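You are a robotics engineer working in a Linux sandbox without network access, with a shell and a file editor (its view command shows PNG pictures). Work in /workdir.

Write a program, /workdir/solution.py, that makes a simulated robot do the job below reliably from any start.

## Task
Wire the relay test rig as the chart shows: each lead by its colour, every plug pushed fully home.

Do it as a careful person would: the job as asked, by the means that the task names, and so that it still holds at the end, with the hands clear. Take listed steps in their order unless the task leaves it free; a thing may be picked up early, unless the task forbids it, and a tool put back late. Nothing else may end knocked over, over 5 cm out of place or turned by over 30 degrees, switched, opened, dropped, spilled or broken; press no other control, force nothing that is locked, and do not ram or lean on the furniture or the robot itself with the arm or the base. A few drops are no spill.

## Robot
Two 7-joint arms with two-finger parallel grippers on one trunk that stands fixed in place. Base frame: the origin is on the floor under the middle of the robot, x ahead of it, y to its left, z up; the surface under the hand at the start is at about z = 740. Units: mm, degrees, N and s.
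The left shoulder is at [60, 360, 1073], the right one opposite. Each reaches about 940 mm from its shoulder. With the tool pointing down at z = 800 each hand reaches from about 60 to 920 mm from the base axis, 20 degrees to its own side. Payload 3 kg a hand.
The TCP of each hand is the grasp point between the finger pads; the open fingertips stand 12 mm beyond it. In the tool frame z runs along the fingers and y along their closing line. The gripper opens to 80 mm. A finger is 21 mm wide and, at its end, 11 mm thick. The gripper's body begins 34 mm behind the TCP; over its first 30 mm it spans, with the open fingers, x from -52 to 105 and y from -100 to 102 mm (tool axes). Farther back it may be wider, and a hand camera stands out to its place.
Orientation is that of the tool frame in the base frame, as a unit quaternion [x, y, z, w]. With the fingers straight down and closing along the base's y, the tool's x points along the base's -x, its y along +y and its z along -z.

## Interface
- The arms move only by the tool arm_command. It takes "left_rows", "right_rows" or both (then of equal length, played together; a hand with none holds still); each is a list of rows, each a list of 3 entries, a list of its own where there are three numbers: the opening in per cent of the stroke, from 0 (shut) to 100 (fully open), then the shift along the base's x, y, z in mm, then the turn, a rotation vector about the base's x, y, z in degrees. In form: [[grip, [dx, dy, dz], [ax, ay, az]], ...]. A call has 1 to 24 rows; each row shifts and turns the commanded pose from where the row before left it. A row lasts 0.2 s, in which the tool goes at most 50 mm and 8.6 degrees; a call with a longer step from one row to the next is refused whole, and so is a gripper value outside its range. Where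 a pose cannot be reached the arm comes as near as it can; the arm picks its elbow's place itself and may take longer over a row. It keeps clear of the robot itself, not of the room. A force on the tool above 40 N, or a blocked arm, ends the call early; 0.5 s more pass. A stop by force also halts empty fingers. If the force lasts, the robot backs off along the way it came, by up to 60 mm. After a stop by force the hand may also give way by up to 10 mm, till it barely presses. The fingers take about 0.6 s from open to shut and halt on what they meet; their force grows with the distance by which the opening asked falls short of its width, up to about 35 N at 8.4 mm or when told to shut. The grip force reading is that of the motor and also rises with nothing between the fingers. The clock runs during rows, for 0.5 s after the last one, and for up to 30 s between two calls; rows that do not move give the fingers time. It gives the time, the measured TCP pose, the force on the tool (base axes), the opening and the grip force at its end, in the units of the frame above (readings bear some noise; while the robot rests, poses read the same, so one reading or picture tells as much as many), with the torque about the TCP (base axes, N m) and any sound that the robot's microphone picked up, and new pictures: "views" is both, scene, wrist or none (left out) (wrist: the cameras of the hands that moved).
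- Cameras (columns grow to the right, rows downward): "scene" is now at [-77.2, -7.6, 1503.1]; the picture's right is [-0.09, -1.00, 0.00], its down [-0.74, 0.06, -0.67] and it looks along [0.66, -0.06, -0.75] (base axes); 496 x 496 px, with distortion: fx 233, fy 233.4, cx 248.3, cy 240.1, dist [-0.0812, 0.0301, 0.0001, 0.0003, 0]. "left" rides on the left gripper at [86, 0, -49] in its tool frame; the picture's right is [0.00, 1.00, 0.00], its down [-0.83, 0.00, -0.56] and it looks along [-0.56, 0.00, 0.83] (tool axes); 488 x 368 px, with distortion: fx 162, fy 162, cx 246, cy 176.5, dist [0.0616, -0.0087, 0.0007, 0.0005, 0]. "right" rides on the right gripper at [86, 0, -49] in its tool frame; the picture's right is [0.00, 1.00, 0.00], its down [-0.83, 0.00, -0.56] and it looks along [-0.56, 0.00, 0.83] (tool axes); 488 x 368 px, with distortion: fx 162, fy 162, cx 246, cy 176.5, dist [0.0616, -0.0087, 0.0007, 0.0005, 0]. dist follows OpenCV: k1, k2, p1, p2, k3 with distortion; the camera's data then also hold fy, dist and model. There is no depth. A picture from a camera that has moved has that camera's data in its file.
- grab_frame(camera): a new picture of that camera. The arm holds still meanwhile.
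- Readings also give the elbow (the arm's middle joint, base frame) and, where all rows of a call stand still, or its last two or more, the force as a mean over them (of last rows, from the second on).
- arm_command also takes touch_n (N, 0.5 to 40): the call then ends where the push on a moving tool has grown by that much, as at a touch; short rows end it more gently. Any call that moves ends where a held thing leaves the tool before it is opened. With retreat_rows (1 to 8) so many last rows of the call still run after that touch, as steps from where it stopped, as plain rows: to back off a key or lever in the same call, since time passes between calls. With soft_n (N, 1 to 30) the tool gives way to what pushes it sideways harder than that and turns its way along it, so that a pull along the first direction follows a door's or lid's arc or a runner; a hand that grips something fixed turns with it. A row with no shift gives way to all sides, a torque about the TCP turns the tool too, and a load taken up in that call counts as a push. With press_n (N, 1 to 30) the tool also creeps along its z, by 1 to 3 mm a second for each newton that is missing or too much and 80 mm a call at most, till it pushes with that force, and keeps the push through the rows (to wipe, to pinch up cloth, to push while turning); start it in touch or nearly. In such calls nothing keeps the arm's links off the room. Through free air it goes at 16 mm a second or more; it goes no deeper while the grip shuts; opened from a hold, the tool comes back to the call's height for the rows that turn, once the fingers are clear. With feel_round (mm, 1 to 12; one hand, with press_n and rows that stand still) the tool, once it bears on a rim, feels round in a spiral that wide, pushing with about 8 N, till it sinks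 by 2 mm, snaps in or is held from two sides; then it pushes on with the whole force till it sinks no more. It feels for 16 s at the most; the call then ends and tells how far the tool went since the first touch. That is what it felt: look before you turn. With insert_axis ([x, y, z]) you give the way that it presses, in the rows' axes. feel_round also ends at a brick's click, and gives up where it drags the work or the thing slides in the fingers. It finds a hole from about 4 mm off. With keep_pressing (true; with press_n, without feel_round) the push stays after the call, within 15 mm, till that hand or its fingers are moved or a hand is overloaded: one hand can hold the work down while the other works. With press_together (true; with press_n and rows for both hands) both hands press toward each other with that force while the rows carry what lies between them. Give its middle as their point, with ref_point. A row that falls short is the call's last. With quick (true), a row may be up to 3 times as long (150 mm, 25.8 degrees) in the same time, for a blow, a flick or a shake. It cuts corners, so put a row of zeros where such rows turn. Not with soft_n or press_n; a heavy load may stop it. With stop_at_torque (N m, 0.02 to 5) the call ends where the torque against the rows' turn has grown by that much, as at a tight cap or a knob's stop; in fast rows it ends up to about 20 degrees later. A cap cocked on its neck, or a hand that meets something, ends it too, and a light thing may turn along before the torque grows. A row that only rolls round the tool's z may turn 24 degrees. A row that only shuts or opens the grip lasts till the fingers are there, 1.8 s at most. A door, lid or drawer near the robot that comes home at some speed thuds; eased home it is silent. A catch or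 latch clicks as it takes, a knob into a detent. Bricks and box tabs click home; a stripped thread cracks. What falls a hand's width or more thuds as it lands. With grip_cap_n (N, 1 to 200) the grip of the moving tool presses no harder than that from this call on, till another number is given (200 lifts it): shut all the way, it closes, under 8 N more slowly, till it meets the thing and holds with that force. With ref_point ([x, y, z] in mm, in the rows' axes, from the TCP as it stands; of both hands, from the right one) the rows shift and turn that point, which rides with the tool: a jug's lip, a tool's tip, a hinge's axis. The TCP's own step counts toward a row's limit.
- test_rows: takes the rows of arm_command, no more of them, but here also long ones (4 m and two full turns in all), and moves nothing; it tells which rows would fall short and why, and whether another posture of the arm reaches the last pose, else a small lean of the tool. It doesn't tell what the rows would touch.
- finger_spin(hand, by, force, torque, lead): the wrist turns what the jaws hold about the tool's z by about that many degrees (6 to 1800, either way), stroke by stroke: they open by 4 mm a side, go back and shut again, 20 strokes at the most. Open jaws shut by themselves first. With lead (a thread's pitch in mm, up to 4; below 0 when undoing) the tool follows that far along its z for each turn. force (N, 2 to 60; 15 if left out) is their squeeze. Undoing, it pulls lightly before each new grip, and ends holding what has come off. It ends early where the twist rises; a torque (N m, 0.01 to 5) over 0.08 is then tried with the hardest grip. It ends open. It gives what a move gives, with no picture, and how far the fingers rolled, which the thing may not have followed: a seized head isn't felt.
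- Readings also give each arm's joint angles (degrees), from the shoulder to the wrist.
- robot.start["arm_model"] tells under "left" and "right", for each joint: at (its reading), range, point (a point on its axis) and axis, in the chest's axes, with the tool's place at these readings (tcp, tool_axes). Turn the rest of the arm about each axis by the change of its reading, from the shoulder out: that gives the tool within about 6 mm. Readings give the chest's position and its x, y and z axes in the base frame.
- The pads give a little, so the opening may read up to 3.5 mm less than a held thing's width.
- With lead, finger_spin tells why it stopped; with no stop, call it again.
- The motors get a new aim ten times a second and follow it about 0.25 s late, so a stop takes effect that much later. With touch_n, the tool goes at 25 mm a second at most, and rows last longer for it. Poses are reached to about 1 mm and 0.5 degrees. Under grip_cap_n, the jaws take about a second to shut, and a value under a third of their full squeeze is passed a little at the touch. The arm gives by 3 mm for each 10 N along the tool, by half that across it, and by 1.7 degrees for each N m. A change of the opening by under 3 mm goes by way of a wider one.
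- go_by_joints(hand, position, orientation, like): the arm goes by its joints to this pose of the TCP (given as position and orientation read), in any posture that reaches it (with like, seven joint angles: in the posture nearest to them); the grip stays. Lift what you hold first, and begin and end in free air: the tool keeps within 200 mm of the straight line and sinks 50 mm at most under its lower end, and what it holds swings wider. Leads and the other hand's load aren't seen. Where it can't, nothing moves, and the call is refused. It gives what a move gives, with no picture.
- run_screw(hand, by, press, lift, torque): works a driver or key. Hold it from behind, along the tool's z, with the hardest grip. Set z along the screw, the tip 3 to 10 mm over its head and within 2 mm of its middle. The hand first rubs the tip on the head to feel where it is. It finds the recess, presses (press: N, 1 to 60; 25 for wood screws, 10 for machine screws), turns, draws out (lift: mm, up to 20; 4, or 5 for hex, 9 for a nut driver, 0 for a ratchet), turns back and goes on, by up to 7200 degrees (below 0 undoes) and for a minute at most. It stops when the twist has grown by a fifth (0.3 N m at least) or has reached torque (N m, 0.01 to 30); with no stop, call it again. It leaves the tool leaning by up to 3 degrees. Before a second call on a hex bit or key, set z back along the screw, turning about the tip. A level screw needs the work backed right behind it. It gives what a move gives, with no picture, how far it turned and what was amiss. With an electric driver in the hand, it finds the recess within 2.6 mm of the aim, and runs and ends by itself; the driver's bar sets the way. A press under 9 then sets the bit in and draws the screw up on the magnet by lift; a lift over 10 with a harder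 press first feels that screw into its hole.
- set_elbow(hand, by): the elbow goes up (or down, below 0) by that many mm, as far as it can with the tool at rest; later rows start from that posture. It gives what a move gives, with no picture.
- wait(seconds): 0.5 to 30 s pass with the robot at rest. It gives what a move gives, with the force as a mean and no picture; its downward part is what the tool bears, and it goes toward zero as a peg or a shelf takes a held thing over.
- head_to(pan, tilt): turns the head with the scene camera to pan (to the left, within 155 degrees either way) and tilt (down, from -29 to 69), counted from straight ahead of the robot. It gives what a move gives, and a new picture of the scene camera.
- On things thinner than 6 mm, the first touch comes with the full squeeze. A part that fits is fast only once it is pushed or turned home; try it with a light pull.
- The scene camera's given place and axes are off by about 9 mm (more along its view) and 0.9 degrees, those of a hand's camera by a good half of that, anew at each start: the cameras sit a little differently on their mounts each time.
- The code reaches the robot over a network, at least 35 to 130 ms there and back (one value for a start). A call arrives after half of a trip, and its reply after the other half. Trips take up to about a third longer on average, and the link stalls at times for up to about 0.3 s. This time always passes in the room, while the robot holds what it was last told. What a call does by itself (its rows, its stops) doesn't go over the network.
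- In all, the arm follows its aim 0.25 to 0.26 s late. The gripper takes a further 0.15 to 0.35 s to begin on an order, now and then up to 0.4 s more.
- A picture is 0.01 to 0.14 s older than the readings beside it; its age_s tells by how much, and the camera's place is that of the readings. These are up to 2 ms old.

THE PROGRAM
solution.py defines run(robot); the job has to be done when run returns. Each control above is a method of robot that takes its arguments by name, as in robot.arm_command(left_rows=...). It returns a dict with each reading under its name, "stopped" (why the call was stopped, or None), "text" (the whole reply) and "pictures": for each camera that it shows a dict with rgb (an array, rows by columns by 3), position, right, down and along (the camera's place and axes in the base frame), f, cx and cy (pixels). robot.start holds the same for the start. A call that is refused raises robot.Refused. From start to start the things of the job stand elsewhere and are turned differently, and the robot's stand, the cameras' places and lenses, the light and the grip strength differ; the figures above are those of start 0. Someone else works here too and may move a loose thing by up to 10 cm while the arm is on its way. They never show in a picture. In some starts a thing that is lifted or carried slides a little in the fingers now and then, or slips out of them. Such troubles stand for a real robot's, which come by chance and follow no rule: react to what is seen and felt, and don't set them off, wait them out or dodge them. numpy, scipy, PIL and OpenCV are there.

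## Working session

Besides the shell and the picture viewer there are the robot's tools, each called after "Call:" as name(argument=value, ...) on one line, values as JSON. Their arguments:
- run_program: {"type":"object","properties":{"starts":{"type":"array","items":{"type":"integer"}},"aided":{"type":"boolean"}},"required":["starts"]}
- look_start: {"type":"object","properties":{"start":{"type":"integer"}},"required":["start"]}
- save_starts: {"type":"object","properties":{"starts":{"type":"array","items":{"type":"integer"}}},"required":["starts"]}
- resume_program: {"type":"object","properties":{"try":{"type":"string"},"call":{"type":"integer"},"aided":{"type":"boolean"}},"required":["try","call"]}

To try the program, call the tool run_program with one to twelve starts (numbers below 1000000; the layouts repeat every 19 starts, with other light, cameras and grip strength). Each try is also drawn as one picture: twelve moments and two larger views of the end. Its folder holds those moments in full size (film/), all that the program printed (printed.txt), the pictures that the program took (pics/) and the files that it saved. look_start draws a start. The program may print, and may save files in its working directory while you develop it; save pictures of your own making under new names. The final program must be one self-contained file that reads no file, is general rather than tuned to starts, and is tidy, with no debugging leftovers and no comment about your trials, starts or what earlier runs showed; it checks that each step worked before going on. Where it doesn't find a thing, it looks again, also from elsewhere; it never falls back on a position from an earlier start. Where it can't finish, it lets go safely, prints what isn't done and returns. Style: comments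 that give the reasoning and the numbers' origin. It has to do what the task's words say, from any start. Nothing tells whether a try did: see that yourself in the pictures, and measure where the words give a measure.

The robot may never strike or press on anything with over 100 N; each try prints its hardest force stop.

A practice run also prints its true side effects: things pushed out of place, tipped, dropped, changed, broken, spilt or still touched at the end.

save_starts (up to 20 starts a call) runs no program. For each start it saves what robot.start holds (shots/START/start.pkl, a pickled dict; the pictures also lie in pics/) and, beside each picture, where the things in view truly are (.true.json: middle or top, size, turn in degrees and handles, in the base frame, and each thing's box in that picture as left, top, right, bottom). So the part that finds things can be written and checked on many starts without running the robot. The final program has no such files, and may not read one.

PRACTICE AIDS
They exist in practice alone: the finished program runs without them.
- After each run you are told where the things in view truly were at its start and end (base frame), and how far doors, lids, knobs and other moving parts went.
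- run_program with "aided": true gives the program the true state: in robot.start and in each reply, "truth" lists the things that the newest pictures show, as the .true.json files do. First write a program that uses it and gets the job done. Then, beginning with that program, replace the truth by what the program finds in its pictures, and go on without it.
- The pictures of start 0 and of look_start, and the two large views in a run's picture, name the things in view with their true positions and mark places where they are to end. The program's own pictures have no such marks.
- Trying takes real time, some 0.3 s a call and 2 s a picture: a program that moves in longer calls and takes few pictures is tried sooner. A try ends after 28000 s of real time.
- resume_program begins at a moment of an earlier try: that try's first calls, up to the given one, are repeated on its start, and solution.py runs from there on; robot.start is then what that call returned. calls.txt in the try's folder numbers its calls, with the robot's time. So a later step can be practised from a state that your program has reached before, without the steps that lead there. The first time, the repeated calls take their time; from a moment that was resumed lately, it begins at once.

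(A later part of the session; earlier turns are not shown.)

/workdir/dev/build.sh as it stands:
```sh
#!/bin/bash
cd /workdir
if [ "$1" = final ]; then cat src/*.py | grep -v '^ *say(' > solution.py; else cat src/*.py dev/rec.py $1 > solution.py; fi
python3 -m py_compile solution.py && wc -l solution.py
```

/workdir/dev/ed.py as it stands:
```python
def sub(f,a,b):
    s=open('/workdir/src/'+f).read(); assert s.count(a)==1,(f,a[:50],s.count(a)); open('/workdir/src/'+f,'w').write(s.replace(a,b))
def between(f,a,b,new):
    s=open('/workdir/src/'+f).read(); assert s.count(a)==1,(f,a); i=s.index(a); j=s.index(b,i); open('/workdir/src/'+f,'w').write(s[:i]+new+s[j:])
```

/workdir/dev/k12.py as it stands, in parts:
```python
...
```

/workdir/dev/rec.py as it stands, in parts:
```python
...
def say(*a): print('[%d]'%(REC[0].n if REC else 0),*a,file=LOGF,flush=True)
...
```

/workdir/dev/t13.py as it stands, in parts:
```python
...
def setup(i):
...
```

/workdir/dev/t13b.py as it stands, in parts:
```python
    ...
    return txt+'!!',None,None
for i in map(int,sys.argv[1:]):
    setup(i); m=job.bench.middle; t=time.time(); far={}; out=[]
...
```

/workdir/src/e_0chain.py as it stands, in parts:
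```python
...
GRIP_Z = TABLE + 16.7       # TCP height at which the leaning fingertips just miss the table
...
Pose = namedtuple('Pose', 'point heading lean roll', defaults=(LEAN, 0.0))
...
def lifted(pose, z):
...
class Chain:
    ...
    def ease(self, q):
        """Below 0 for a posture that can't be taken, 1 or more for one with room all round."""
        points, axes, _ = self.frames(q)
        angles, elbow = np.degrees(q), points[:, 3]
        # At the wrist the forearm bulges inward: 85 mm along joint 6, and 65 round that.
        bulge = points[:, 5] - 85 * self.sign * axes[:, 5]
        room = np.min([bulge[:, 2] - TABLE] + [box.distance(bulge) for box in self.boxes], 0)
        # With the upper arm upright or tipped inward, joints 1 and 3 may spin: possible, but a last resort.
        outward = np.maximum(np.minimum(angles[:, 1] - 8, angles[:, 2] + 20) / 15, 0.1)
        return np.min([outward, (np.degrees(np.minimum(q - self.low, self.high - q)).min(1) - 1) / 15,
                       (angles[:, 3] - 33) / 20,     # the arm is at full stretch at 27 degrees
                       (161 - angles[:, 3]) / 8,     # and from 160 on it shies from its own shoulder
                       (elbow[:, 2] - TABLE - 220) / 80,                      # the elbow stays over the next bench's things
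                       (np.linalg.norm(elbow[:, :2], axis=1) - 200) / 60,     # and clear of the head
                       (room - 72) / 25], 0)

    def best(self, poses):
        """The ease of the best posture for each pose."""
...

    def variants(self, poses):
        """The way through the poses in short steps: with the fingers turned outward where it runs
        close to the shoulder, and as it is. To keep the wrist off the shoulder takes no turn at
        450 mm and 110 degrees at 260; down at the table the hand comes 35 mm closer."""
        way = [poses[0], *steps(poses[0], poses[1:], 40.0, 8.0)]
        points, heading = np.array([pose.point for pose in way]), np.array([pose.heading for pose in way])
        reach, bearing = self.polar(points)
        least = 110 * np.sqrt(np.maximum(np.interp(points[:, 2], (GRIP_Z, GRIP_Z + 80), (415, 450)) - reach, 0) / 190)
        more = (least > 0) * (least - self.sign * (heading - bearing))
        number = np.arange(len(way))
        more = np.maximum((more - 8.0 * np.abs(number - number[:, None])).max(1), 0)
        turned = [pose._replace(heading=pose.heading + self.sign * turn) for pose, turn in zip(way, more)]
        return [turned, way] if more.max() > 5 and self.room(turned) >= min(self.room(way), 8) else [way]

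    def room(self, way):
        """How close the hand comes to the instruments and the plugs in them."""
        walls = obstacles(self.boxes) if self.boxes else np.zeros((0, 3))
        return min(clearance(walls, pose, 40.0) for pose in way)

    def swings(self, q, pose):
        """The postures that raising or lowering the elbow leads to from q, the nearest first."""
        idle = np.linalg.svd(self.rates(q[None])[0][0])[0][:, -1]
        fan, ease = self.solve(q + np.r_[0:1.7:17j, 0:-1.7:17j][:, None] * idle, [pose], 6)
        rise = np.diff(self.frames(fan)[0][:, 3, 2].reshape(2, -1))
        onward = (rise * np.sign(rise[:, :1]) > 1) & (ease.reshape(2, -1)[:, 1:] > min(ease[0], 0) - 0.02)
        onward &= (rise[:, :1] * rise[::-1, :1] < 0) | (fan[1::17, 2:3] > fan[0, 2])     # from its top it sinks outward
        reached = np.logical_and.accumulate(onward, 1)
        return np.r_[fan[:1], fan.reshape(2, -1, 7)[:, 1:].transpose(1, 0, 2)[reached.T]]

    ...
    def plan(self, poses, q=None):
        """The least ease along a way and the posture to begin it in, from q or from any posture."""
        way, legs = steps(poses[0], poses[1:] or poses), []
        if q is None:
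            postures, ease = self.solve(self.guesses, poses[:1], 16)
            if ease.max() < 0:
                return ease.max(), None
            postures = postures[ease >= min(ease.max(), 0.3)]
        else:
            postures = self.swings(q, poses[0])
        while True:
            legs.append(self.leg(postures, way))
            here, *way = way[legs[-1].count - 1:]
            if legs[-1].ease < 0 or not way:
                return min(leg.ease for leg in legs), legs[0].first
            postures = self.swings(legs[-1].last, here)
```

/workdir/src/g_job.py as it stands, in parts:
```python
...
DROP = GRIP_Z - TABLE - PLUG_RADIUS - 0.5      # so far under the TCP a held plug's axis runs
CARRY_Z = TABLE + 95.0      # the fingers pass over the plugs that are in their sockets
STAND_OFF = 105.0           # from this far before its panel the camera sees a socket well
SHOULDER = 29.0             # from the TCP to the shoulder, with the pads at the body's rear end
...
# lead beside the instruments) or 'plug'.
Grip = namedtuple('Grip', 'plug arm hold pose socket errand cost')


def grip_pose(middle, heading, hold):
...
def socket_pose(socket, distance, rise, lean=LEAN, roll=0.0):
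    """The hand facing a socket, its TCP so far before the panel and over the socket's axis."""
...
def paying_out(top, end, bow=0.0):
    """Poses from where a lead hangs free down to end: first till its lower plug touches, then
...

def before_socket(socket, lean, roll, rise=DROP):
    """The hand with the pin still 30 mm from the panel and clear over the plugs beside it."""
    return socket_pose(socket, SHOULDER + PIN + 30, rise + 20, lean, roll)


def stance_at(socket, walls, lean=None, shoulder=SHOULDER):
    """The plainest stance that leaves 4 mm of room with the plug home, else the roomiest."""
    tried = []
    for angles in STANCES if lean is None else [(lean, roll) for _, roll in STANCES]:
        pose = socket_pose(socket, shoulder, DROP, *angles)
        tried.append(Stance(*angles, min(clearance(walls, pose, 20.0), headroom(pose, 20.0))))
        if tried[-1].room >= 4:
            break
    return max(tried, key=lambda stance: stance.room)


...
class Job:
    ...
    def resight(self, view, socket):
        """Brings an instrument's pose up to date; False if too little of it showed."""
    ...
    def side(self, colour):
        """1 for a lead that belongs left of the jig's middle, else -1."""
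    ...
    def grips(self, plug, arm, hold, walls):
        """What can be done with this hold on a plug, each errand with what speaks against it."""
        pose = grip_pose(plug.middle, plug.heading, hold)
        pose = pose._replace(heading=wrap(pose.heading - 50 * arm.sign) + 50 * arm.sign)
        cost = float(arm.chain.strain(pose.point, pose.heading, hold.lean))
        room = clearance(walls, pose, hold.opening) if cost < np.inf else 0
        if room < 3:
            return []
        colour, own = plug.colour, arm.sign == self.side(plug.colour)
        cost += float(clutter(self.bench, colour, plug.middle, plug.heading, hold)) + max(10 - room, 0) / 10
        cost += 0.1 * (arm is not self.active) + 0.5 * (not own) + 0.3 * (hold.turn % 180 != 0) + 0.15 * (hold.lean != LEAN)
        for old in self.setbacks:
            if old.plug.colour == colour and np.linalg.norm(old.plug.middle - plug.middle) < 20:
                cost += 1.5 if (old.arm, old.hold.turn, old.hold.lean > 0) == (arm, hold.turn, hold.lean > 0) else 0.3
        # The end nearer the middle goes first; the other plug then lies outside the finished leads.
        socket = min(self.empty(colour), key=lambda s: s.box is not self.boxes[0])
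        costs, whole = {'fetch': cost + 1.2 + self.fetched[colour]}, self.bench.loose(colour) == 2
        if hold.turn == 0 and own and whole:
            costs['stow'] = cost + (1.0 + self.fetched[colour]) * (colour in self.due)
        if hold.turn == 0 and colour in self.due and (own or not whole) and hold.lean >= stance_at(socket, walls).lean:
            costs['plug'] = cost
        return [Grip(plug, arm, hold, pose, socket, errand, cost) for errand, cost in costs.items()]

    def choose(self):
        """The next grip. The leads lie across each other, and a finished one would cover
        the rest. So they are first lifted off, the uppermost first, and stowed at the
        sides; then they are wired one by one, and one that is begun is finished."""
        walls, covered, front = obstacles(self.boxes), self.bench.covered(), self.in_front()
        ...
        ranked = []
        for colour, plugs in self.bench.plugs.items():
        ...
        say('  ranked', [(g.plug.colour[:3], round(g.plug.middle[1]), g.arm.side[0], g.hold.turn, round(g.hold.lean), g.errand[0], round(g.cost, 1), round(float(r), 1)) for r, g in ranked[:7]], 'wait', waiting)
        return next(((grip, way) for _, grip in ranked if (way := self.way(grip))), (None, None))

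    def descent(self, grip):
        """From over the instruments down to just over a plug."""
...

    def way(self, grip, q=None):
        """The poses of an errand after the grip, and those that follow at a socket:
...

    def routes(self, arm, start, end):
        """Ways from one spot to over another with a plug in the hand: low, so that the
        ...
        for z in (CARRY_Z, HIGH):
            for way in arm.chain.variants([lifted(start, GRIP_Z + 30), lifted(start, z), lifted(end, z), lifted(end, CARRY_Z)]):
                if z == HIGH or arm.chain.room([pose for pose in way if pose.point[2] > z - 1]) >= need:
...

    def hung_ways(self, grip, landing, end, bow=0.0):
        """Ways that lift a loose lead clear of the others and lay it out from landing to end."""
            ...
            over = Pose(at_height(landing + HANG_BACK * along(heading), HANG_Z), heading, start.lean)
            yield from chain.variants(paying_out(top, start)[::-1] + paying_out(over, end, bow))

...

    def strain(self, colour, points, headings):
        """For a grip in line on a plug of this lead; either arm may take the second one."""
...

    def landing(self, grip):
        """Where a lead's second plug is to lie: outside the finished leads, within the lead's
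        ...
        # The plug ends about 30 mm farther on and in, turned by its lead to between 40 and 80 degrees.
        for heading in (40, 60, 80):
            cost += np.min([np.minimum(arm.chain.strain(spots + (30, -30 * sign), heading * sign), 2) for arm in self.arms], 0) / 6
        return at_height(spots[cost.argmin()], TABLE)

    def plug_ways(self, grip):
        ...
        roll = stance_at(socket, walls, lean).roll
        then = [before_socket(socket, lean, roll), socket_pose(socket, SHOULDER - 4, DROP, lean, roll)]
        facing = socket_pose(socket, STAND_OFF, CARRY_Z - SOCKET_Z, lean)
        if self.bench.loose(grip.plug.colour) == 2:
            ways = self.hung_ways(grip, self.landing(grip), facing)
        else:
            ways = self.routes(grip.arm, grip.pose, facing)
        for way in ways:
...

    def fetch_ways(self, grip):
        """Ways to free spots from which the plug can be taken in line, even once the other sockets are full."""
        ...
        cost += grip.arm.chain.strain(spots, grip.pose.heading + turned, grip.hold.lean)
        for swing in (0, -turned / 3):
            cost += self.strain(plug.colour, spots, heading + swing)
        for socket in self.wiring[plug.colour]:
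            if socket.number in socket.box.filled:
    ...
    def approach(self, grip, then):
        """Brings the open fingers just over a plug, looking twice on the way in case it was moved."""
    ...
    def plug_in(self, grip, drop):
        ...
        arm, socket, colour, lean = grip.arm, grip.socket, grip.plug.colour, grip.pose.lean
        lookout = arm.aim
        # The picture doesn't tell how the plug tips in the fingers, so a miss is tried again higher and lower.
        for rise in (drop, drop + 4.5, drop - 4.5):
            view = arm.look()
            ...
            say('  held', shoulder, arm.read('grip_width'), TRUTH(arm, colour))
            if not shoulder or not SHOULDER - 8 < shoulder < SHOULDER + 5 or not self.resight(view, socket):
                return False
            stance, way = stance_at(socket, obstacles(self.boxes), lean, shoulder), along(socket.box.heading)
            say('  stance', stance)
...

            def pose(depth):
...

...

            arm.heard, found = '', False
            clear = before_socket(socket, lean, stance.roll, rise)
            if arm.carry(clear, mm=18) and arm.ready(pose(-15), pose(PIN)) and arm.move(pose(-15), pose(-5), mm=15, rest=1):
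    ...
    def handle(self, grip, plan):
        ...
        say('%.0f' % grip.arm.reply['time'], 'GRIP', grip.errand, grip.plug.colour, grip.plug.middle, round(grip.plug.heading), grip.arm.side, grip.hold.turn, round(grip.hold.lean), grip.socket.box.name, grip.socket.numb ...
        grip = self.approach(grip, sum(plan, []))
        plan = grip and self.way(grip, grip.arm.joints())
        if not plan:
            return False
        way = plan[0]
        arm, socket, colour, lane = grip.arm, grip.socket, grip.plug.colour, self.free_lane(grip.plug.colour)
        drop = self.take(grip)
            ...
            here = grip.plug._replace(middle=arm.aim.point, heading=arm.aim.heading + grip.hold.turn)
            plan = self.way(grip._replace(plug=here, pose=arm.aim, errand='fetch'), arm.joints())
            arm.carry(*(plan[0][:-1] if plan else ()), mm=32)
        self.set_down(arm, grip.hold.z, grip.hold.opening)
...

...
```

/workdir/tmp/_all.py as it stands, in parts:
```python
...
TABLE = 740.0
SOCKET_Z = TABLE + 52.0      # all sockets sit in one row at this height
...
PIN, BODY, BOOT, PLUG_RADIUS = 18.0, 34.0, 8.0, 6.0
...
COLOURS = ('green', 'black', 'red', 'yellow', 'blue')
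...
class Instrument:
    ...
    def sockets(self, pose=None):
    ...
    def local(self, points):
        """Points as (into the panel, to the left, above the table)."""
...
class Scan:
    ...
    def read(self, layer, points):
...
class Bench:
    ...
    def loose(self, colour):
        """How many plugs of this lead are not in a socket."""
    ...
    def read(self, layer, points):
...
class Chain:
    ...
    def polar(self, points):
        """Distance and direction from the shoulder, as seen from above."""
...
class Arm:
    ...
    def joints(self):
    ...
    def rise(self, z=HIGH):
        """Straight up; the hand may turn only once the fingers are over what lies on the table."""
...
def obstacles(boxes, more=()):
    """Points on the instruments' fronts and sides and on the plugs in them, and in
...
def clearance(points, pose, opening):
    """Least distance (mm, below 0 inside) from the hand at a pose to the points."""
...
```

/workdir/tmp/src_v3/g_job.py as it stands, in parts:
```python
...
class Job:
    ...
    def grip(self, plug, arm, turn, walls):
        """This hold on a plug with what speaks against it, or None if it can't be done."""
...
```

```bash
cd /workdir/dev && python3 - <<'EOF'
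from ed import *
sub('e_0chain.py',"np.maximum(np.minimum(angles[:, 1] - 8, angles[:, 2] + 20) / 15, 0.1)","np.maximum(np.minimum((angles[:, 1] - 5) / 35, (angles[:, 2] + 20) / 15), 0.1)")
sub('e_0chain.py',"(rise * np.sign(rise[:, :1]) > 1)","(rise * np.sign(rise[:, :1]) > 0.2)")
EOF
cd .. ; dev/build.sh; cd dev; python3 t22.py
```

```text
1678 solution.py
init 13.020646095275879
0 green [ 1. -1.  1. -0.]
   leg 3 1.00 at [851. 539. 857.] 10 [ -54.   72.   53.   78. -115.   19. -115.] best 1.00
   leg 7 0.80 at [851. 539. 757.] 10 [ -30.   74.   16.   58. -118.   -1.  -84.] best 0.63
   leg 18 0.59 at [ 617.  539. 1082.] 43 [-116.   26.  104.  133.  -94.   41.  -85.] best 1.00
   leg 8 0.76 at [ 466.  390. 1098.] 56 [-135.   40.  151.  155.  -75.   72.  -70.] best 0.87
   leg 1 0.64 at [ 471.  357. 1081.] 49 [-102.   58.  129.  156.  -90.   93.  -67.] best 0.64
   leg 1 0.40 at [ 476.  323. 1064.] 40 [-99.  58. 126. 158. -94.  88. -69.] best 0.41
   leg 14 0.10 at [497. 189. 918.] 2 [-115.    2.  137.  150. -129.   25.  -33.] best 0.79
1 yellow [6.]
   leg 3 1.00 at [ 860. -523.  857.] -10 [ -52.   73.   54.   77. -115.   21. -114.] best 1.00
   leg 8 0.68 at [ 860. -523.  757.] -10 [ -28.   74.   15.   58. -113.   -1.  -86.] best 0.47
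   leg 18 0.55 at [ 636. -523. 1101.] -44 [-112.   24.  104.  129.  -90.   43.  -86.] best 1.00
   leg 18 1.00 at [ 492. -477. 1202.] -50 [-117.   64.  136.  145.  -89.   90.  -91.] best 1.00
   leg 4 1.00 at [581. -86. 828.] 6 [ -33.   54.   64.  131. -134.   63.  -71.] best 1.00
14 black [5.]
   leg 1 0.92 at [926. 484. 857.] 10 [ -40.   84.   61.   57.  -98.   31. -138.] best 1.00
   leg 2 0.96 at [926. 484. 792.] 10 [ -19.   78.   15.   52.  -46.    9. -149.] best 0.77
   leg 10 0.46 at [926. 484. 757.] 10 [ -18.   85.   16.   44.  -45.   10. -151.] best 0.37
   leg 2 0.72 at [ 760.  484. 1082.] 36 [ -65.   30.   65.  107.  -80.   42. -100.] best 1.00
   leg 18 1.00 at [ 737.  484. 1101.] 39 [-78.  50.  90. 110. -97.  65. -98.] best 1.00
   leg 15 0.88 at [ 633.  189. 1040.] 24 [-61.  36.  92. 127. -92.  62. -77.] best 1.00
5 yellow [1. 1. 1. 1.]
   leg 1 0.94 at [ 927. -473.  857.] -10 [ -40.   84.   61.   58.  -99.   32. -136.] best 1.00
   leg 1 0.71 at [ 927. -473.  824.] -10 [ -38.   87.   60.   54. -100.   30. -136.] best 1.00
   leg 1 0.95 at [ 927. -473.  792.] -10 [ -19.   78.   17.   52.  -51.   10. -145.] best 0.80
   leg 10 0.40 at [ 752. -473. 1017.] -28 [ -10.   19.   -3.  113.  -63.   11. -106.] best 1.00
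   leg 18 0.10 at [ 697. -473. 1058.] -33 [  -9.    7.   -3.  123.  -61.   16. -104.] best 1.00
   leg 18 0.10 at [ 432. -402. 1181.] -76 [ -6. -39.  15. 146. -36.  70. -86.] best 1.00
   leg 2 0.85 at [542. -26. 812.] -2 [   2.   35.   36.  125. -114.   42.  -47.] best 1.00
```

```bash
cd /workdir/dev && python3 - <<'EOF'
from ed import *
sub('e_0chain.py',"np.maximum(np.minimum((angles[:, 1] - 5) / 35, (angles[:, 2] + 20) / 15), 0.1)","np.maximum((angles[:, 1:3].min(1) - 5) / 35, 0.1)")
sub('e_0chain.py',"(elbow[:, 2] - TABLE - 220) / 80,                      # the elbow stays over the next bench's things","(elbow[:, 2] - TABLE - 170) / 80,                      # the elbow stays over what is on the benches")
EOF
cd .. ; dev/build.sh; cd dev; cat > t20.py <<'EOF'
from t13 import *
ch=job.arms[0].chain; ch.boxes=[]
turns=np.arange(-30,131,5.)
print('          ',*['%4d'%r for r in range(280,540,20)])
for lean in (44,50):
  for z in (757,790,835,890,950,1000,1070,1150,1230):
    row=[]
    for r in range(280,540,20):
        e=ch.best([Pose(np.array([60.+r,360,z]),t,lean) for t in turns]); bad=turns[e<0.65]
        row.append('%4d'%(bad.max()+5) if len(bad) else '   .')
    print(lean,'%4d   '%z,*row)
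EOF
python3 t20.py
```

```text
1678 solution.py
init 17.278607845306396
            280  300  320  340  360  380  400  420  440  460  480  500  520
44  757      95   85   75   70   60   45   20   20   20   15   15   10   10
44  790     100   95   85   75   65   55   40   15   10   10    .    .    .
44  835     105  100   90   85   75   65   55   45    .    .    .    .    .
44  890     105  100   95   85   80   75   65   55   45    .    .    .    .
44  950     100   95   90   85   80   75   65   55   45    .    .    .    .
44 1000      95   90   85   80   75   70   65   55   45    .    .    .    .
44 1070      80   80   75   70   65   60   55   45   35    .    .    .    .
44 1150      60   60   55   50   45   40   30   15    .    .    .    .    .
44 1230      60   50   40   10    .    .    .    .    .    .    .    .    .
50  757      90   80   75   65   60   50   30   25   20   20   20   20   20
50  790      95   90   80   75   65   55   45   30   20   20   20   15   15
50  835     100   95   85   80   75   65   60   50   30   15   10   10    5
50  890     100   95   90   85   80   70   65   55   45    .    .    .    .
50  950      95   90   90   85   80   75   65   60   50   40    .    .    .
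50 1000      90   90   85   80   75   70   65   60   50   35    .    .    .
50 1070      80   80   75   70   70   65   60   50   40   25    .    .    .
50 1150      65   60   60   55   50   45   40   30   15    .    .    .    .
50 1230      60   55   40   30   20    0    .    .    .    .    .    .    .
```

```bash
cd /workdir/dev && python3 - <<'EOF'
from ed import *
between('e_0chain.py','''        """The way through the poses in short steps: with''','        way = [poses[0]','''        """The way through the poses in short steps: with the fingers turned outward where it runs close
        to the shoulder, and as it is. By the arm's model, the wrist needs that turn from 470 mm
        inward, and less of it well over or under the shoulder's height."""
''')
sub('e_0chain.py',"least = 110 * np.sqrt(np.maximum(np.interp(points[:, 2], (GRIP_Z, GRIP_Z + 80), (415, 450)) - reach, 0) / 190)","least = 7.7 * np.sqrt(np.maximum(np.interp(points[:, 2], (757, 860, 1070, 1230), (415, 470, 470, 380)) - reach, 0))")
EOF
cd .. ; dev/build.sh; cd dev; (python3 t13b.py 8 9 11 16 17 0 1 2 3 4 > ../tmp/o1.txt 2>&1 &) ; python3 t13b.py 13 14 5 6 7 10 12 15 18 > ../tmp/o2.txt 2>&1; sleep 30; cat ../tmp/o1.txt ../tmp/o2.txt | sed 's/  */ /g' | paste - - -d' ' | head -0; cat ../tmp/o1.txt ../tmp/o2.txt | grep -v init | paste - - -d' ' | sed 's/  */ /g'
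```

```text
1678 solution.py
8 [ 537. -114.] stow l7x350h35 -!! l7x350h10 r2x340h-35 l3x350h35 | bla l7 l7: r10 l6 l6 | yel r5 -!!: l0 l0 l0 | gre l5 l6: r10 r7 l6 | red l8 l7: r10 l6 l9 16s
9 [527. -32.] stow l9x350h35 -!! l8x350h35 r1x350h-35 l6x350h35 | bla l8 l9: r10 r7 l5 | yel r6 -!!: l10 l8 l6 | gre l6 l6: r10 r10 l2 | red l6 l6: r10 r10 -!! 14s
11 [530. -16.] stow l8x350h35 r-1!! l8x350h35 r2x350h-35 l6x350h10 | bla l5 -!!: r10 r7 l5 | yel r6 r6: l10 l8 r3 | gre l6 -!!: r10 r9 l3 | red l6 -!!: r10 r10 l5 12s
16 [531. -26.] stow l9x350h35 r-1!! l8x350h35 r2x350h-35 l6x350h10 | bla l5 l8: r10 r10 l5 | yel r6 r6: l10 l8 r1 | gre l6 l6: r10 r9 l5 | red l6 l6: r10 r9 l6 16s
17 [ 540. -122.] stow l7x350h35 -!! l9x350h35 r3x340h-35 l3x350h10 | bla l7 l7: r10 l7 l7 | yel r3 r5: l-10!! l-10!! r2 | gre l7 l7: r10 r7 l6 | red l6 l7: r10 l7 l10 19s
0 [581. 39.] stow l6x310h35 r5x340h-35 l5x270h10 r7x340h-35 -!! | yel r4 -!!: l10 r6 r7 | gre l4 l4: l4 l5 l6 | blu r3 -!!: l10 l6 r7 | red l3 l4: r8 r5 l7 12s
1 [650. -23.] stow l4x270h10 r9x240h-35 l3x260h10 r9x210h-10 l3x270h10 | bla l3 l6: l6 l6 l9 | yel r4 r9: r6 r8 r7 | gre l3 l6: l6 l9 l7 | blu r5 r7: r6 r7 r7 | red l4 l6: l6 l10 l8 17s
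2 [675. 26.] stow l5x230h35 r7x240h-35 l4x240h35 r5x250h-35 l3x250h10 | bla l3 l10: l4 l3 l4 | yel r3 r7: r7 r7 r8 | gre l4 l9: l7 l10 l7 | blu r5 r7: r5 r10 r8 | red l5 l10: l4 l4 l4 16s
3 [720. -26.] stow l3x200h35 r5x190h-35 l5x200h35 r6x200h-10 l3x200h10 | bla l3 l7: l8 l9 l10 | yel r4 r7: r8 r8 r10 | gre l4 l7: l8 l8 l10 | blu r3 r7: r8 r8 r9 | red l3 l7: l8 l9 l10 17s
4 [578. 25.] stow l5x330h35 r6x340h-35 l3x340h35 r5x350h-10 l3x320h10 | bla l3 l7: r10 r7 l7 | yel r3 r6: l10 l9 r7 | gre l3 l5: l4 l5 l6 | blu r4 r6: l10 l6 r7 | red l4 l5: r8 r3 l6 18s
13 [730. -32.] stow l4x190h35 r9x160h-35 l3x180h10 r8x180h-10 -!! | yel r3 r6: r8 r9 r10 | gre l3 l7: l8 l9 l10 | blu r5 -!!: r8 r8 r10 | red l3 l7: l8 l9 -!! 12s
14 [766. 19.] stow l5x140h35 r6x150h-35 l4x150h10 r6x160h-10 l3x160h10 | bla l3 l8: l10 l10 l10 | yel r3 r8: r10 r10 r10 | gre l3 l8: l9 l10 l10 | blu r4 r8: r9 r10 r10 | red l5 l8: l9 l10 -!! 14s
5 [587. 27.] stow l5x320h35 r6x330h-35 l4x330h10 r6x340h-10 l3x310h10 | bla l3 l7: r10 l6 l7 | yel r3 -!!: l10 r6 r7 | gre l4 l6: l3 l5 l7 | blu r4 -!!: l9 r6 r6 | red l4 l6: r8 l6 l7 16s
6 [642. -36.] stow l4x280h10 r9x200h-10 l3x270h10 r9x210h-10 l3x270h-15 | bla l5 -!!: l7 l6 l8 | yel r4 -!!: r6 r6 r8 | gre l3 -!!: l6 l8 l7 | blu r3 -!!: r6 r6 r9 | red l3 -!!: l6 l10 l8 15s
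7 [ 604. -131.] stow l7x280h10 r6x270h-35 l7x290h10 r5x280h-10 -!! | yel r4 r6: r5 r5 r6 | gre l5 -!!: l6 l8 l7 | blu r4 r5: r5 r6 r6 | red l5 -!!: l6 l10 l8 12s
10 [592. 81.] stow l5x300h35 r8x300h15 l6x310h10 r8x290h-10 -!! | yel r5 -!!: l10 r7 r7 | gre l5 l6: l5 l5 l6 | blu r7 -!!: l10 r6 r9 | red l4 l6: l3 l5 -!! 11s
12 [575. 22.] stow l6x330h35 r6x340h-35 l5x340h35 r5x350h-35 l3x350h10 | bla l3 l6: r10 r8 l7 | yel r3 -!!: l10 l9 r7 | gre l4 l5: r8 r5 l6 | blu r4 -!!: l9 l6 r6 | red l6 l6: r9 r6 l6 15s
15 [589. 32.] stow l8x300h35 r6x330h-35 l4x270h10 r7x320h-10 l4x330h35 | bla l4 l7: r10 l6 l6 | yel r3 -!!: l10 r6 r7 | gre l3 l4: r8 r5 l6 | blu r4 -!!: l9 r6 r10 | red l4 l4: r8 l5 l7 17s
18 [573. 24.] stow l5x340h10 r8x340h-10 l5x340h35 r4x320h15 l3x350h10 | bla l3 l6: r10 r9 l7 | yel r3 -!!: l10 l8 r9 | gre l4 l6: r7 r5 l6 | blu r3 -!!: l7 l4 r7 | red l4 l6: r9 r6 l6 17s
```

```bash
cd /workdir/dev && python3 - <<'EOF'
from ed import *
f='g_job.py'
between(f,'    def strain(self, colour','    def landing','''    def strain(self, socket, points, headings, arms):
        """For a grip in line by the best of the arms that reach on to this socket."""
        there = socket_pose(socket, SHOULDER, 0.0)
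        return np.min([arm.chain.strain(points, headings) + min(arm.chain.strain(*there[:2]), 3) for arm in arms], 0)

''')
sub(f,'''        for heading in (40, 60, 80):
            cost += np.min([np.minimum(arm.chain.strain(spots + (30, -30 * sign), heading * sign), 2) for arm in self.arms], 0) / 6
''','''        second = next(socket for socket in self.wiring[grip.plug.colour] if socket != grip.socket)
        for heading in (40, 60, 80):
            cost += np.minimum(self.strain(second, spots + (30, -30 * sign), heading * sign, self.arms), 3) / 6
''')
sub(f,'''        for swing in (0, -turned / 3):
            cost += self.strain(plug.colour, spots, heading + swing)
''','''        takers = [arm for arm in self.arms if arm.sign == self.side(plug.colour) or bench.loose(plug.colour) < 2]
        for swing in (0, -turned / 3):
            cost += self.strain(grip.socket, spots, heading + swing, takers)
''')
sub(f,"        # The end nearer the middle goes first;","        # The end nearer the middle goes first;")
sub(f,'''            costs['plug'] = cost
''','''            costs['plug'] = cost + min(arm.chain.strain(*socket_pose(socket, SHOULDER, 0.0)[:2]), 2) / 2
''')
EOF
cd ..; dev/build.sh; cd dev; python3 t13b.py 8 17 | grep -v init | paste - - -d' ' | sed 's/  */ /g'
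```

```text
1679 solution.py
8 [ 537. -114.] stow l7x350h35 -!! l7x350h10 r2x340h-35 l3x350h35 | bla l7 l7: r10 l6 l6 | yel r5 -!!: -!! r0!! r0!! | gre l5 l6: r10 r7 l6 | red l8 l7: r10 l6 l9 17s
17 [ 540. -122.] stow l7x350h35 -!! l9x350h35 r3x340h-35 l3x350h10 | bla l7 l7: r10 l7 l7 | yel r3 r6: -!! -!! r2 | gre l7 l7: r10 r7 l6 | red l6 l7: r10 l7 l10 13s
```

```bash
cd /workdir/dev && cat > t23.py <<'EOF'
from t13 import *
for i in range(19):
    setup(i); out=[]
    for c in COLOURS:
        for so in job.wiring[c]:
            arm=job.arms[job.side(c)<0]; oth=job.arms[job.side(c)>0]
            P=lambda lean:[socket_pose(so,105,43,lean),socket_pose(so,90,36,lean),socket_pose(so,77,30,lean),socket_pose(so,62,10,lean)]
            e=arm.chain.best(P(44)); e2=arm.chain.best(P(50)); o=oth.chain.best(P(44)+[socket_pose(so,25,10)]).min()
            if min(e.min(),e2.min())<0.4: out.append('%s%d r%d t%d %s %s o%d'%(so.box.name[0],so.number,arm.chain.polar(P(44)[0].point)[0],arm.sign*(so.box.heading-arm.chain.polar(P(44)[0].point)[1]),(e*10).astype(int),(e2*10).astype(int),o*10))
    if out: print(i,' | '.join(out).replace('  ',' '))
EOF
python3 t23.py
```

```text
init 16.509803533554077
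0 s0 r415 t3 [5 7 8 6] [1 1 1 0] o9 | s1 r421 t10 [ 5 8 10 8] [3 4 4 2] o10 | m2 r416 t26 [ 4 6 9 10] [ 3 5 7 10] o10
4 s0 r425 t18 [ 5 8 10 10] [3 6 9 7] o10 | m2 r420 t8 [5 9 9 8] [3 3 3 1] o10
5 s0 r426 t8 [ 6 9 10 8] [3 3 3 2] o10
7 m2 r429 t0 [6 8 8 7] [1 1 1 0] o-10 | m1 r432 t6 [8 9 9 8] [3 3 3 1] o-10
8 s0 r418 t23 [ 4 7 9 10] [ 3 5 7 10] o10 | m2 r354 t4 [-5 -2 0 2] [-10 -10 -10 -10] o0 | j5 r408 t27 [ 4 5 7 10] [2 4 5 9] o10 | m1 r360 t11 [-2 0 2 3] [-5 -3 0 0] o10
9 s0 r372 t21 [-1 0 3 6] [-4 -1 0 4] o10 | s1 r391 t27 [0 3 5 8] [-1 1 3 6] o10 | s2 r414 t33 [ 5 6 8 10] [ 3 5 7 10] o10 | m2 r379 t24 [0 1 4 6] [-2 0 2 5] o10 | m1 r400 t30 [2 4 6 9] [0 3 5 7] o10
10 s0 r428 t0 [6 8 8 7] [1 1 1 0] o-10 | s1 r431 t6 [8 9 9 8] [3 3 3 1] o7
11 s0 r377 t23 [-1 1 3 6] [-3 0 1 5] o10 | s1 r397 t29 [2 4 5 9] [0 2 5 7] o10 | m2 r382 t18 [0 2 4 6] [-2 0 2 5] o10 | m1 r399 t25 [2 4 5 9] [0 3 5 7] o10
12 s0 r410 t14 [3 6 9 9] [3 4 6 5] o10
15 s0 r411 t0 [4 7 7 6] [0 0 0 0] o8 | s1 r414 t6 [4 8 8 7] [2 2 2 0] o10 | s2 r421 t12 [ 5 8 10 9] [3 6 5 4] o10
16 s0 r397 t26 [2 4 5 9] [0 2 5 7] o10 | m2 r367 t15 [-1 0 3 5] [-4 -2 0 3] o10 | m1 r382 t21 [0 2 4 6] [-2 0 2 6] o10
17 j4 r399 t27 [2 5 6 9] [0 2 5 7] o10 | m2 r378 t-5 [0 1 4 5] [-3 0 0 -4] o-10 | j5 r382 t21 [0 2 5 6] [-2 0 2 6] o10 | m1 r377 t1 [0 2 3 4] [ -6 -2  0 -10] o6
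18 s0 r418 t3 [6 7 8 6] [1 1 1 0] o10 | s1 r423 t9 [ 6 9 10 8] [3 4 3 2] o10
```

```bash
cd /workdir/dev && python3 - <<'EOF'
from ed import *
f='g_job.py'
sub('e_0chain.py',"    def variants(self, poses):","    def variants(self, poses, pinned=False):")
sub('e_0chain.py','''and less of it well over or under the shoulder's height."""''','''and less of it well over or under the shoulder's height. If pinned, the last pose stays."""''')
sub('e_0chain.py','''        turned = [pose._replace''','''        more = np.minimum(more, 16.0 * number[::-1]) if pinned else more
        turned = [pose._replace''')
between(f,'def before_socket','def stance_at','''def before_socket(socket, lean, roll, rise=DROP, distance=STAND_OFF):
    """The hand with the pin still 30 mm from the panel, or nearer, and clear over the plugs beside it."""
    return socket_pose(socket, min(SHOULDER + PIN + 30, distance), rise + 20, lean, roll)


''')
sub(f,'''    def routes(self, arm, start, end):''','''    def routes(self, arm, start, end, pinned=False):''')
sub(f,"lifted(end, z), lifted(end, CARRY_Z)]):","lifted(end, z), lifted(end, CARRY_Z)], pinned):")
sub(f,"paying_out(over, end, bow))","paying_out(over, end, bow), True)")
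between(f,"        then = [before_socket(socket, lean, roll)","        if self.bench.loose(grip.plug.colour) == 2:\n            ways = self.hung",'''        # A socket close before the shoulder leaves the wrist no room to stand off that far.
        distances = np.array([STAND_OFF, 90.0, 77.0, 68.0])
        ease = grip.arm.chain.best([socket_pose(socket, distance, CARRY_Z - SOCKET_Z, lean) for distance in distances])
        distance = distances[(np.minimum(ease, 0.35) + distances / 500).argmax()]
        facing = socket_pose(socket, distance, CARRY_Z - SOCKET_Z, lean)
        then = [before_socket(socket, lean, roll, DROP, distance), socket_pose(socket, SHOULDER - 4, DROP, lean, roll)]
''')
sub(f,"ways = self.routes(grip.arm, grip.pose, facing)","ways = self.routes(grip.arm, grip.pose, facing, True)")
sub(f,"        lookout = arm.aim\n","        lookout = arm.aim\n        distance = -socket.box.local(lookout.point)[0]\n")
sub(f,'''SHOULDER + 5 or not self.resight(view, socket):
                return False
''','''SHOULDER + 5:
                return False
            if not self.resight(view, socket) and distance > 85:      # from nearer, the camera only grazes the panel
                return False
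''')
sub(f,"before_socket(socket, lean, stance.roll, rise)","before_socket(socket, lean, stance.roll, rise, distance)")
sub(f,"        return next(((grip, way) for _, grip in ranked if (way := self.way(grip))), (None, None))",'''        best = np.inf, None, None
        for rank, grip in ranked:
            plan = rank < best[0] and self.plan(grip)
            if plan and rank + 6 * max(0.3 - plan.ease, 0) < best[0]:
                best = rank + 6 * max(0.3 - plan.ease, 0), grip, plan
        return best[1:]''')
between(f,'    def way(self','    def routes','''    def plan(self, grip, q=None):
        """The first way of an errand that the arm goes with ease, else the easiest, else None."""
        ways = {'fetch': self.fetch_ways, 'stow': self.stow_ways, 'plug': self.plug_ways}[grip.errand](grip)
        start, plans = self.descent(grip) if q is None else [grip.arm.aim], []
        for way, then in islice(ways, 10):
            plans.append(Plan(way, then, grip.arm.chain.plan([*start, grip.pose, *way, *then], q)[0]))
            if max(plan.ease for plan in plans) > 0.42 - 0.04 * len(plans):
                break
        best = max((plan for plan in plans if plan.ease > -0.1), key=lambda plan: plan.ease, default=None)
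        say('  way', grip.errand, grip.plug.colour, grip.arm.side, np.array([p.ease for p in plans]) * 10, best and best.way[-1][:3])
        return best

''')
sub(f,"Grip = namedtuple('Grip', 'plug arm hold pose socket errand cost')\n","Grip = namedtuple('Grip', 'plug arm hold pose socket errand cost')\nPlan = namedtuple('Plan', 'way then ease')      # the poses after the grip, and those that follow at a socket\n")
sub(f,'''self.approach(grip, sum(plan, []))
        plan = grip and self.way(grip, grip.arm.joints())''','''self.approach(grip, plan.way + plan.then)
        plan = grip and self.plan(grip, grip.arm.joints())''')
sub(f,"        way = plan[0]\n","        way = plan.way\n")
sub(f,"plan = self.way(grip._replace","plan = self.plan(grip._replace")
sub(f,"plan[0][:-1] if plan","plan.way[:-1] if plan")
sub('e_0chain.py',"            if ease.max() < 0:\n","            if ease.max() < -0.1:\n")
sub('e_0chain.py',"if legs[-1].ease < 0 or not way:","if legs[-1].ease < -0.1 or not way:")
s=open('t13b.py').read()
s=s[:s.index('    txt=\'-\'')]+'''    best=None
    for x in G:
        w=job.plan(x)
        if w and (not best or w.ease>best[0].ease): best=w,x
        if w and w.ease>0.3: break
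    return ('%s%d'%(best[1].arm.side[0],best[0].ease*10),best[0].way,best[1]) if best else ('-!!' if not G else 'X!!',None,None)
'''+s[s.index('for i in map'):]
open('t13b.py','w').write(s)
EOF
cd ..; dev/build.sh; cd dev; (python3 t13b.py 8 17 0 > ../tmp/o1.txt 2>&1 &) ; python3 t13b.py 9 11 16 10 > ../tmp/o2.txt 2>&1; cat ../tmp/o1.txt ../tmp/o2.txt | grep -v init | paste - - -d' ' | sed 's/  */ /g'
```

```text
1691 solution.py
8 [ 537. -114.] stow l7x350h35 -!! l7x350h10 r2x340h-35 l3x350h35 | bla l7 l7: r10 l6 l6 | yel r5 -!!: -!! X!! X!! | gre l5 l6: r10 r7 l5 | red l8 l7: r10 l6 l9 19s
17 [ 540. -122.] stow l7x350h35 -!! l9x350h35 r3x340h-35 l3x350h10 | bla l7 l7: r10 l7 l7 | yel r2 r3: -!! -!! r0 | gre l7 l7: r10 r7 l6 | red l6 l7: r10 l7 l10 19s
0 [581. 39.] stow l6x310h35 r5x340h-35 l5x270h10 r7x340h-35 -!! | yel r4 -!!: l10 r4 r5 | gre l4 l4: l4 l4 l4 | blu r3 -!!: l10 l6 r7 | red l3 l4: r8 r5 l6 12s
9 [527. -32.] stow l9x350h35 -!! l8x350h35 r1x350h-35 l6x350h35 | bla l8 l9: r10 r7 l3 | yel r6 -!!: l10 l8 l6 | gre l6 l6: r10 r10 l3 | red l6 l6: r10 r10 -!! 13s
11 [530. -16.] stow l8x350h35 X!! l8x350h35 r2x350h-35 l6x350h10 | bla l5 -!!: r10 r7 l4 | yel r6 r6: l10 l8 r4 | gre l6 -!!: r10 r9 l3 | red l6 -!!: r10 r10 l5 10s
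16 [531. -26.] stow l9x350h35 X!! l8x350h35 r2x350h-35 l6x350h10 | bla l5 l8: r10 r10 l4 | yel r6 r6: l10 l8 l6 | gre l6 l6: r10 r9 l4 | red l6 l6: r10 r9 l6 14s
10 [592. 81.] stow l5x300h35 r8x300h15 l6x310h10 r8x290h-10 -!! | yel r5 -!!: l10 r7 r7 | gre l5 l6: l5 l5 l6 | blu r7 -!!: l10 r6 r9 | red l4 l6: l3 l5 -!! 12s
```

```bash
cd /workdir/dev && cat > t24.py <<'EOF'
from t13 import *
setup(8); so=job.wiring['yellow'][1]; ch=job.arms[1].chain; W=obstacles(job.boxes); print(so.box.pose,so.box.sockets()[2])
for lean in (25,35,44):
  for d,rise in ((105,43),(85,36),(68,30),(62,10),(52,10)):
    P=[socket_pose(so,d,rise,lean)._replace(heading=so.box.heading-t) for t in (-30,-15,0,15,30,45,60,75,90)]
    print(lean,d,*['%3d/%2d'%(e*10,clearance(W,p,20)) for e,p in zip(ch.best(P),P)])
EOF
python3 t24.py
```

```text
init 14.417346477508545
[ 524. -350.   -8.] [ 518. -394.  792.]
25 105   4/30   4/30   3/30   0/30  -1/30   0/25   1/15   5/ 7   9/ 0
25 85   8/30   6/30   4/30   4/30   3/21   3/ 6   5/-1   9/-9  10/-14
25 68   9/23   8/22   6/23   5/22   5/ 4   6/-4   9/-12  10/-18  10/-18
25 62  10/ 3  10/ 2   9/ 3   7/ 2   8/ 0   9/-12  10/-22  10/-30  10/-31
25 52  10/ 0  10/-1  10/-1   9/-1  10/-7  10/-18  10/-28  10/-29  10/-31
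35 105   6/30   2/30   2/30   0/30  -2/30  -1/30   1/18   6/ 8  10/ 0
35 85   8/30   6/30   3/30   2/30   1/28   2/11   5/ 0  10/-9  10/-18
35 68  10/30   9/30   4/30   4/30   4/10   5/-3   8/-12  10/-22  10/-22
35 62  10/16   8/16   7/17   6/16   6/ 4   7/-7  10/-19  10/-29  10/-31
35 52  10/10  10/10   9/12   7/10   7/-3   9/-14  10/-25  10/-30  10/-31
44 105   3/30  -3/30  -5/30  -3/30  -3/30  -2/30   1/21   8/ 8  10/ 1
44 85   7/30   0/30  -1/30   0/30   0/30   1/15   5/ 0  10/-9  10/-18
44 68   9/30   3/30   2/30   2/30   2/17   4/ 0   8/-11  10/-22  10/-27
44 62  10/28   4/29   2/30   4/29   4/10   6/-4  10/-16  10/-28  10/-31
44 52  10/21   6/22   3/24   5/22   5/ 2   8/-10  10/-22  10/-31  10/-31
```

```bash
cd /workdir/dev && python3 - <<'EOF'
from ed import *
f='g_job.py'
sub('e_0chain.py',"    def variants(self, poses, pinned=False):","    def variants(self, poses):")
sub('e_0chain.py',' If pinned, the last pose stays.','')
between('e_0chain.py','        more = np.minimum(more, 16.0','    def room','''        for share in (1.0, 0.8, 0.6) if more.max() > 5 else ():
            turned = [pose._replace(heading=pose.heading + self.sign * share * turn) for pose, turn in zip(way, more)]
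            if self.room(turned) >= min(self.room(way), 7):
                return [turned, way]
        return [way]

''')
sub(f,"start, end, pinned=False):","start, end):")
sub(f,"lifted(end, CARRY_Z)], pinned):","lifted(end, CARRY_Z)]):")
sub(f,"paying_out(over, end, bow), True)","paying_out(over, end, bow))")
between(f,"        # A socket close before the shoulder","    def fetch_ways",'''        # A socket close before the shoulder leaves the wrist no room, so the hand turns to it from nearer.
        distances = np.array([STAND_OFF, 90.0, 77.0, 68.0])
        facing = [socket_pose(socket, distance, CARRY_Z - SOCKET_Z, lean) for distance in distances]
        n = (np.minimum(grip.arm.chain.best(facing), 0.35) + distances / 500).argmax()
        then = [before_socket(socket, lean, roll, DROP, distances[n]), socket_pose(socket, SHOULDER - 4, DROP, lean, roll)]
        if self.bench.loose(grip.plug.colour) == 2:
            ways = self.hung_ways(grip, self.landing(grip), facing[0])
        else:
            ways = self.routes(grip.arm, grip.pose, facing[0])
        for way in ways:
            yield way + [facing[n]], then

''')
EOF
cd ..; dev/build.sh; cd dev; (python3 t13b.py 8 17 0 > ../tmp/o1.txt 2>&1 &) ; python3 t13b.py 9 11 16 10 > ../tmp/o2.txt 2>&1; cat ../tmp/o1.txt ../tmp/o2.txt | grep -v init | paste - - -d' ' | sed 's/  */ /g'
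```

```text
1692 solution.py
8 [ 537. -114.] stow l7x350h35 -!! l7x350h10 r2x340h-35 l3x350h35 | bla l7 l7: r10 l6 l6 | yel r5 -!!: -!! r0 X!! | gre l5 l6: r10 r7 l5 | red l8 l7: r10 l6 l9 20s
17 [ 540. -122.] stow l7x350h35 -!! l9x350h35 r3x340h-35 l3x350h10 | bla l7 l7: r10 l7 l7 | yel r3 r4: -!! -!! r2 | gre l7 l7: r10 r7 l6 | red l6 l7: r10 l7 l10 18s
0 [581. 39.] stow l6x310h35 r5x340h-35 l5x270h10 r7x340h-35 -!! | yel r4 -!!: l10 r4 r5 | gre l4 l4: l4 l4 l4 | blu r3 -!!: l10 l6 r7 | red l3 l4: r8 r5 l6 14s
9 [527. -32.] stow l9x350h35 -!! l8x350h35 r1x350h-35 l6x350h35 | bla l8 l9: r10 r7 l3 | yel r6 -!!: l10 l8 l6 | gre l6 l6: r10 r10 r5 | red l6 l6: r10 r10 -!! 17s
11 [530. -16.] stow l8x350h35 X!! l8x350h35 r2x350h-35 l6x350h10 | bla l5 -!!: r10 r7 l4 | yel r6 r6: l10 l8 r3 | gre l6 -!!: r10 r9 r5 | red l6 -!!: r10 r10 l5 17s
16 [531. -26.] stow l9x350h35 X!! l8x350h35 r2x350h-35 l6x350h10 | bla l5 l8: r10 r10 l4 | yel r6 r6: l10 l8 l6 | gre l6 l6: r10 r9 l4 | red l6 l6: r10 r9 l6 17s
10 [592. 81.] stow l5x300h35 r8x300h15 l6x310h10 r8x290h-10 -!! | yel r5 -!!: l10 r7 r7 | gre l5 l6: l5 l5 l6 | blu r7 -!!: l10 r6 r9 | red l4 l6: l3 l5 -!! 13s
```

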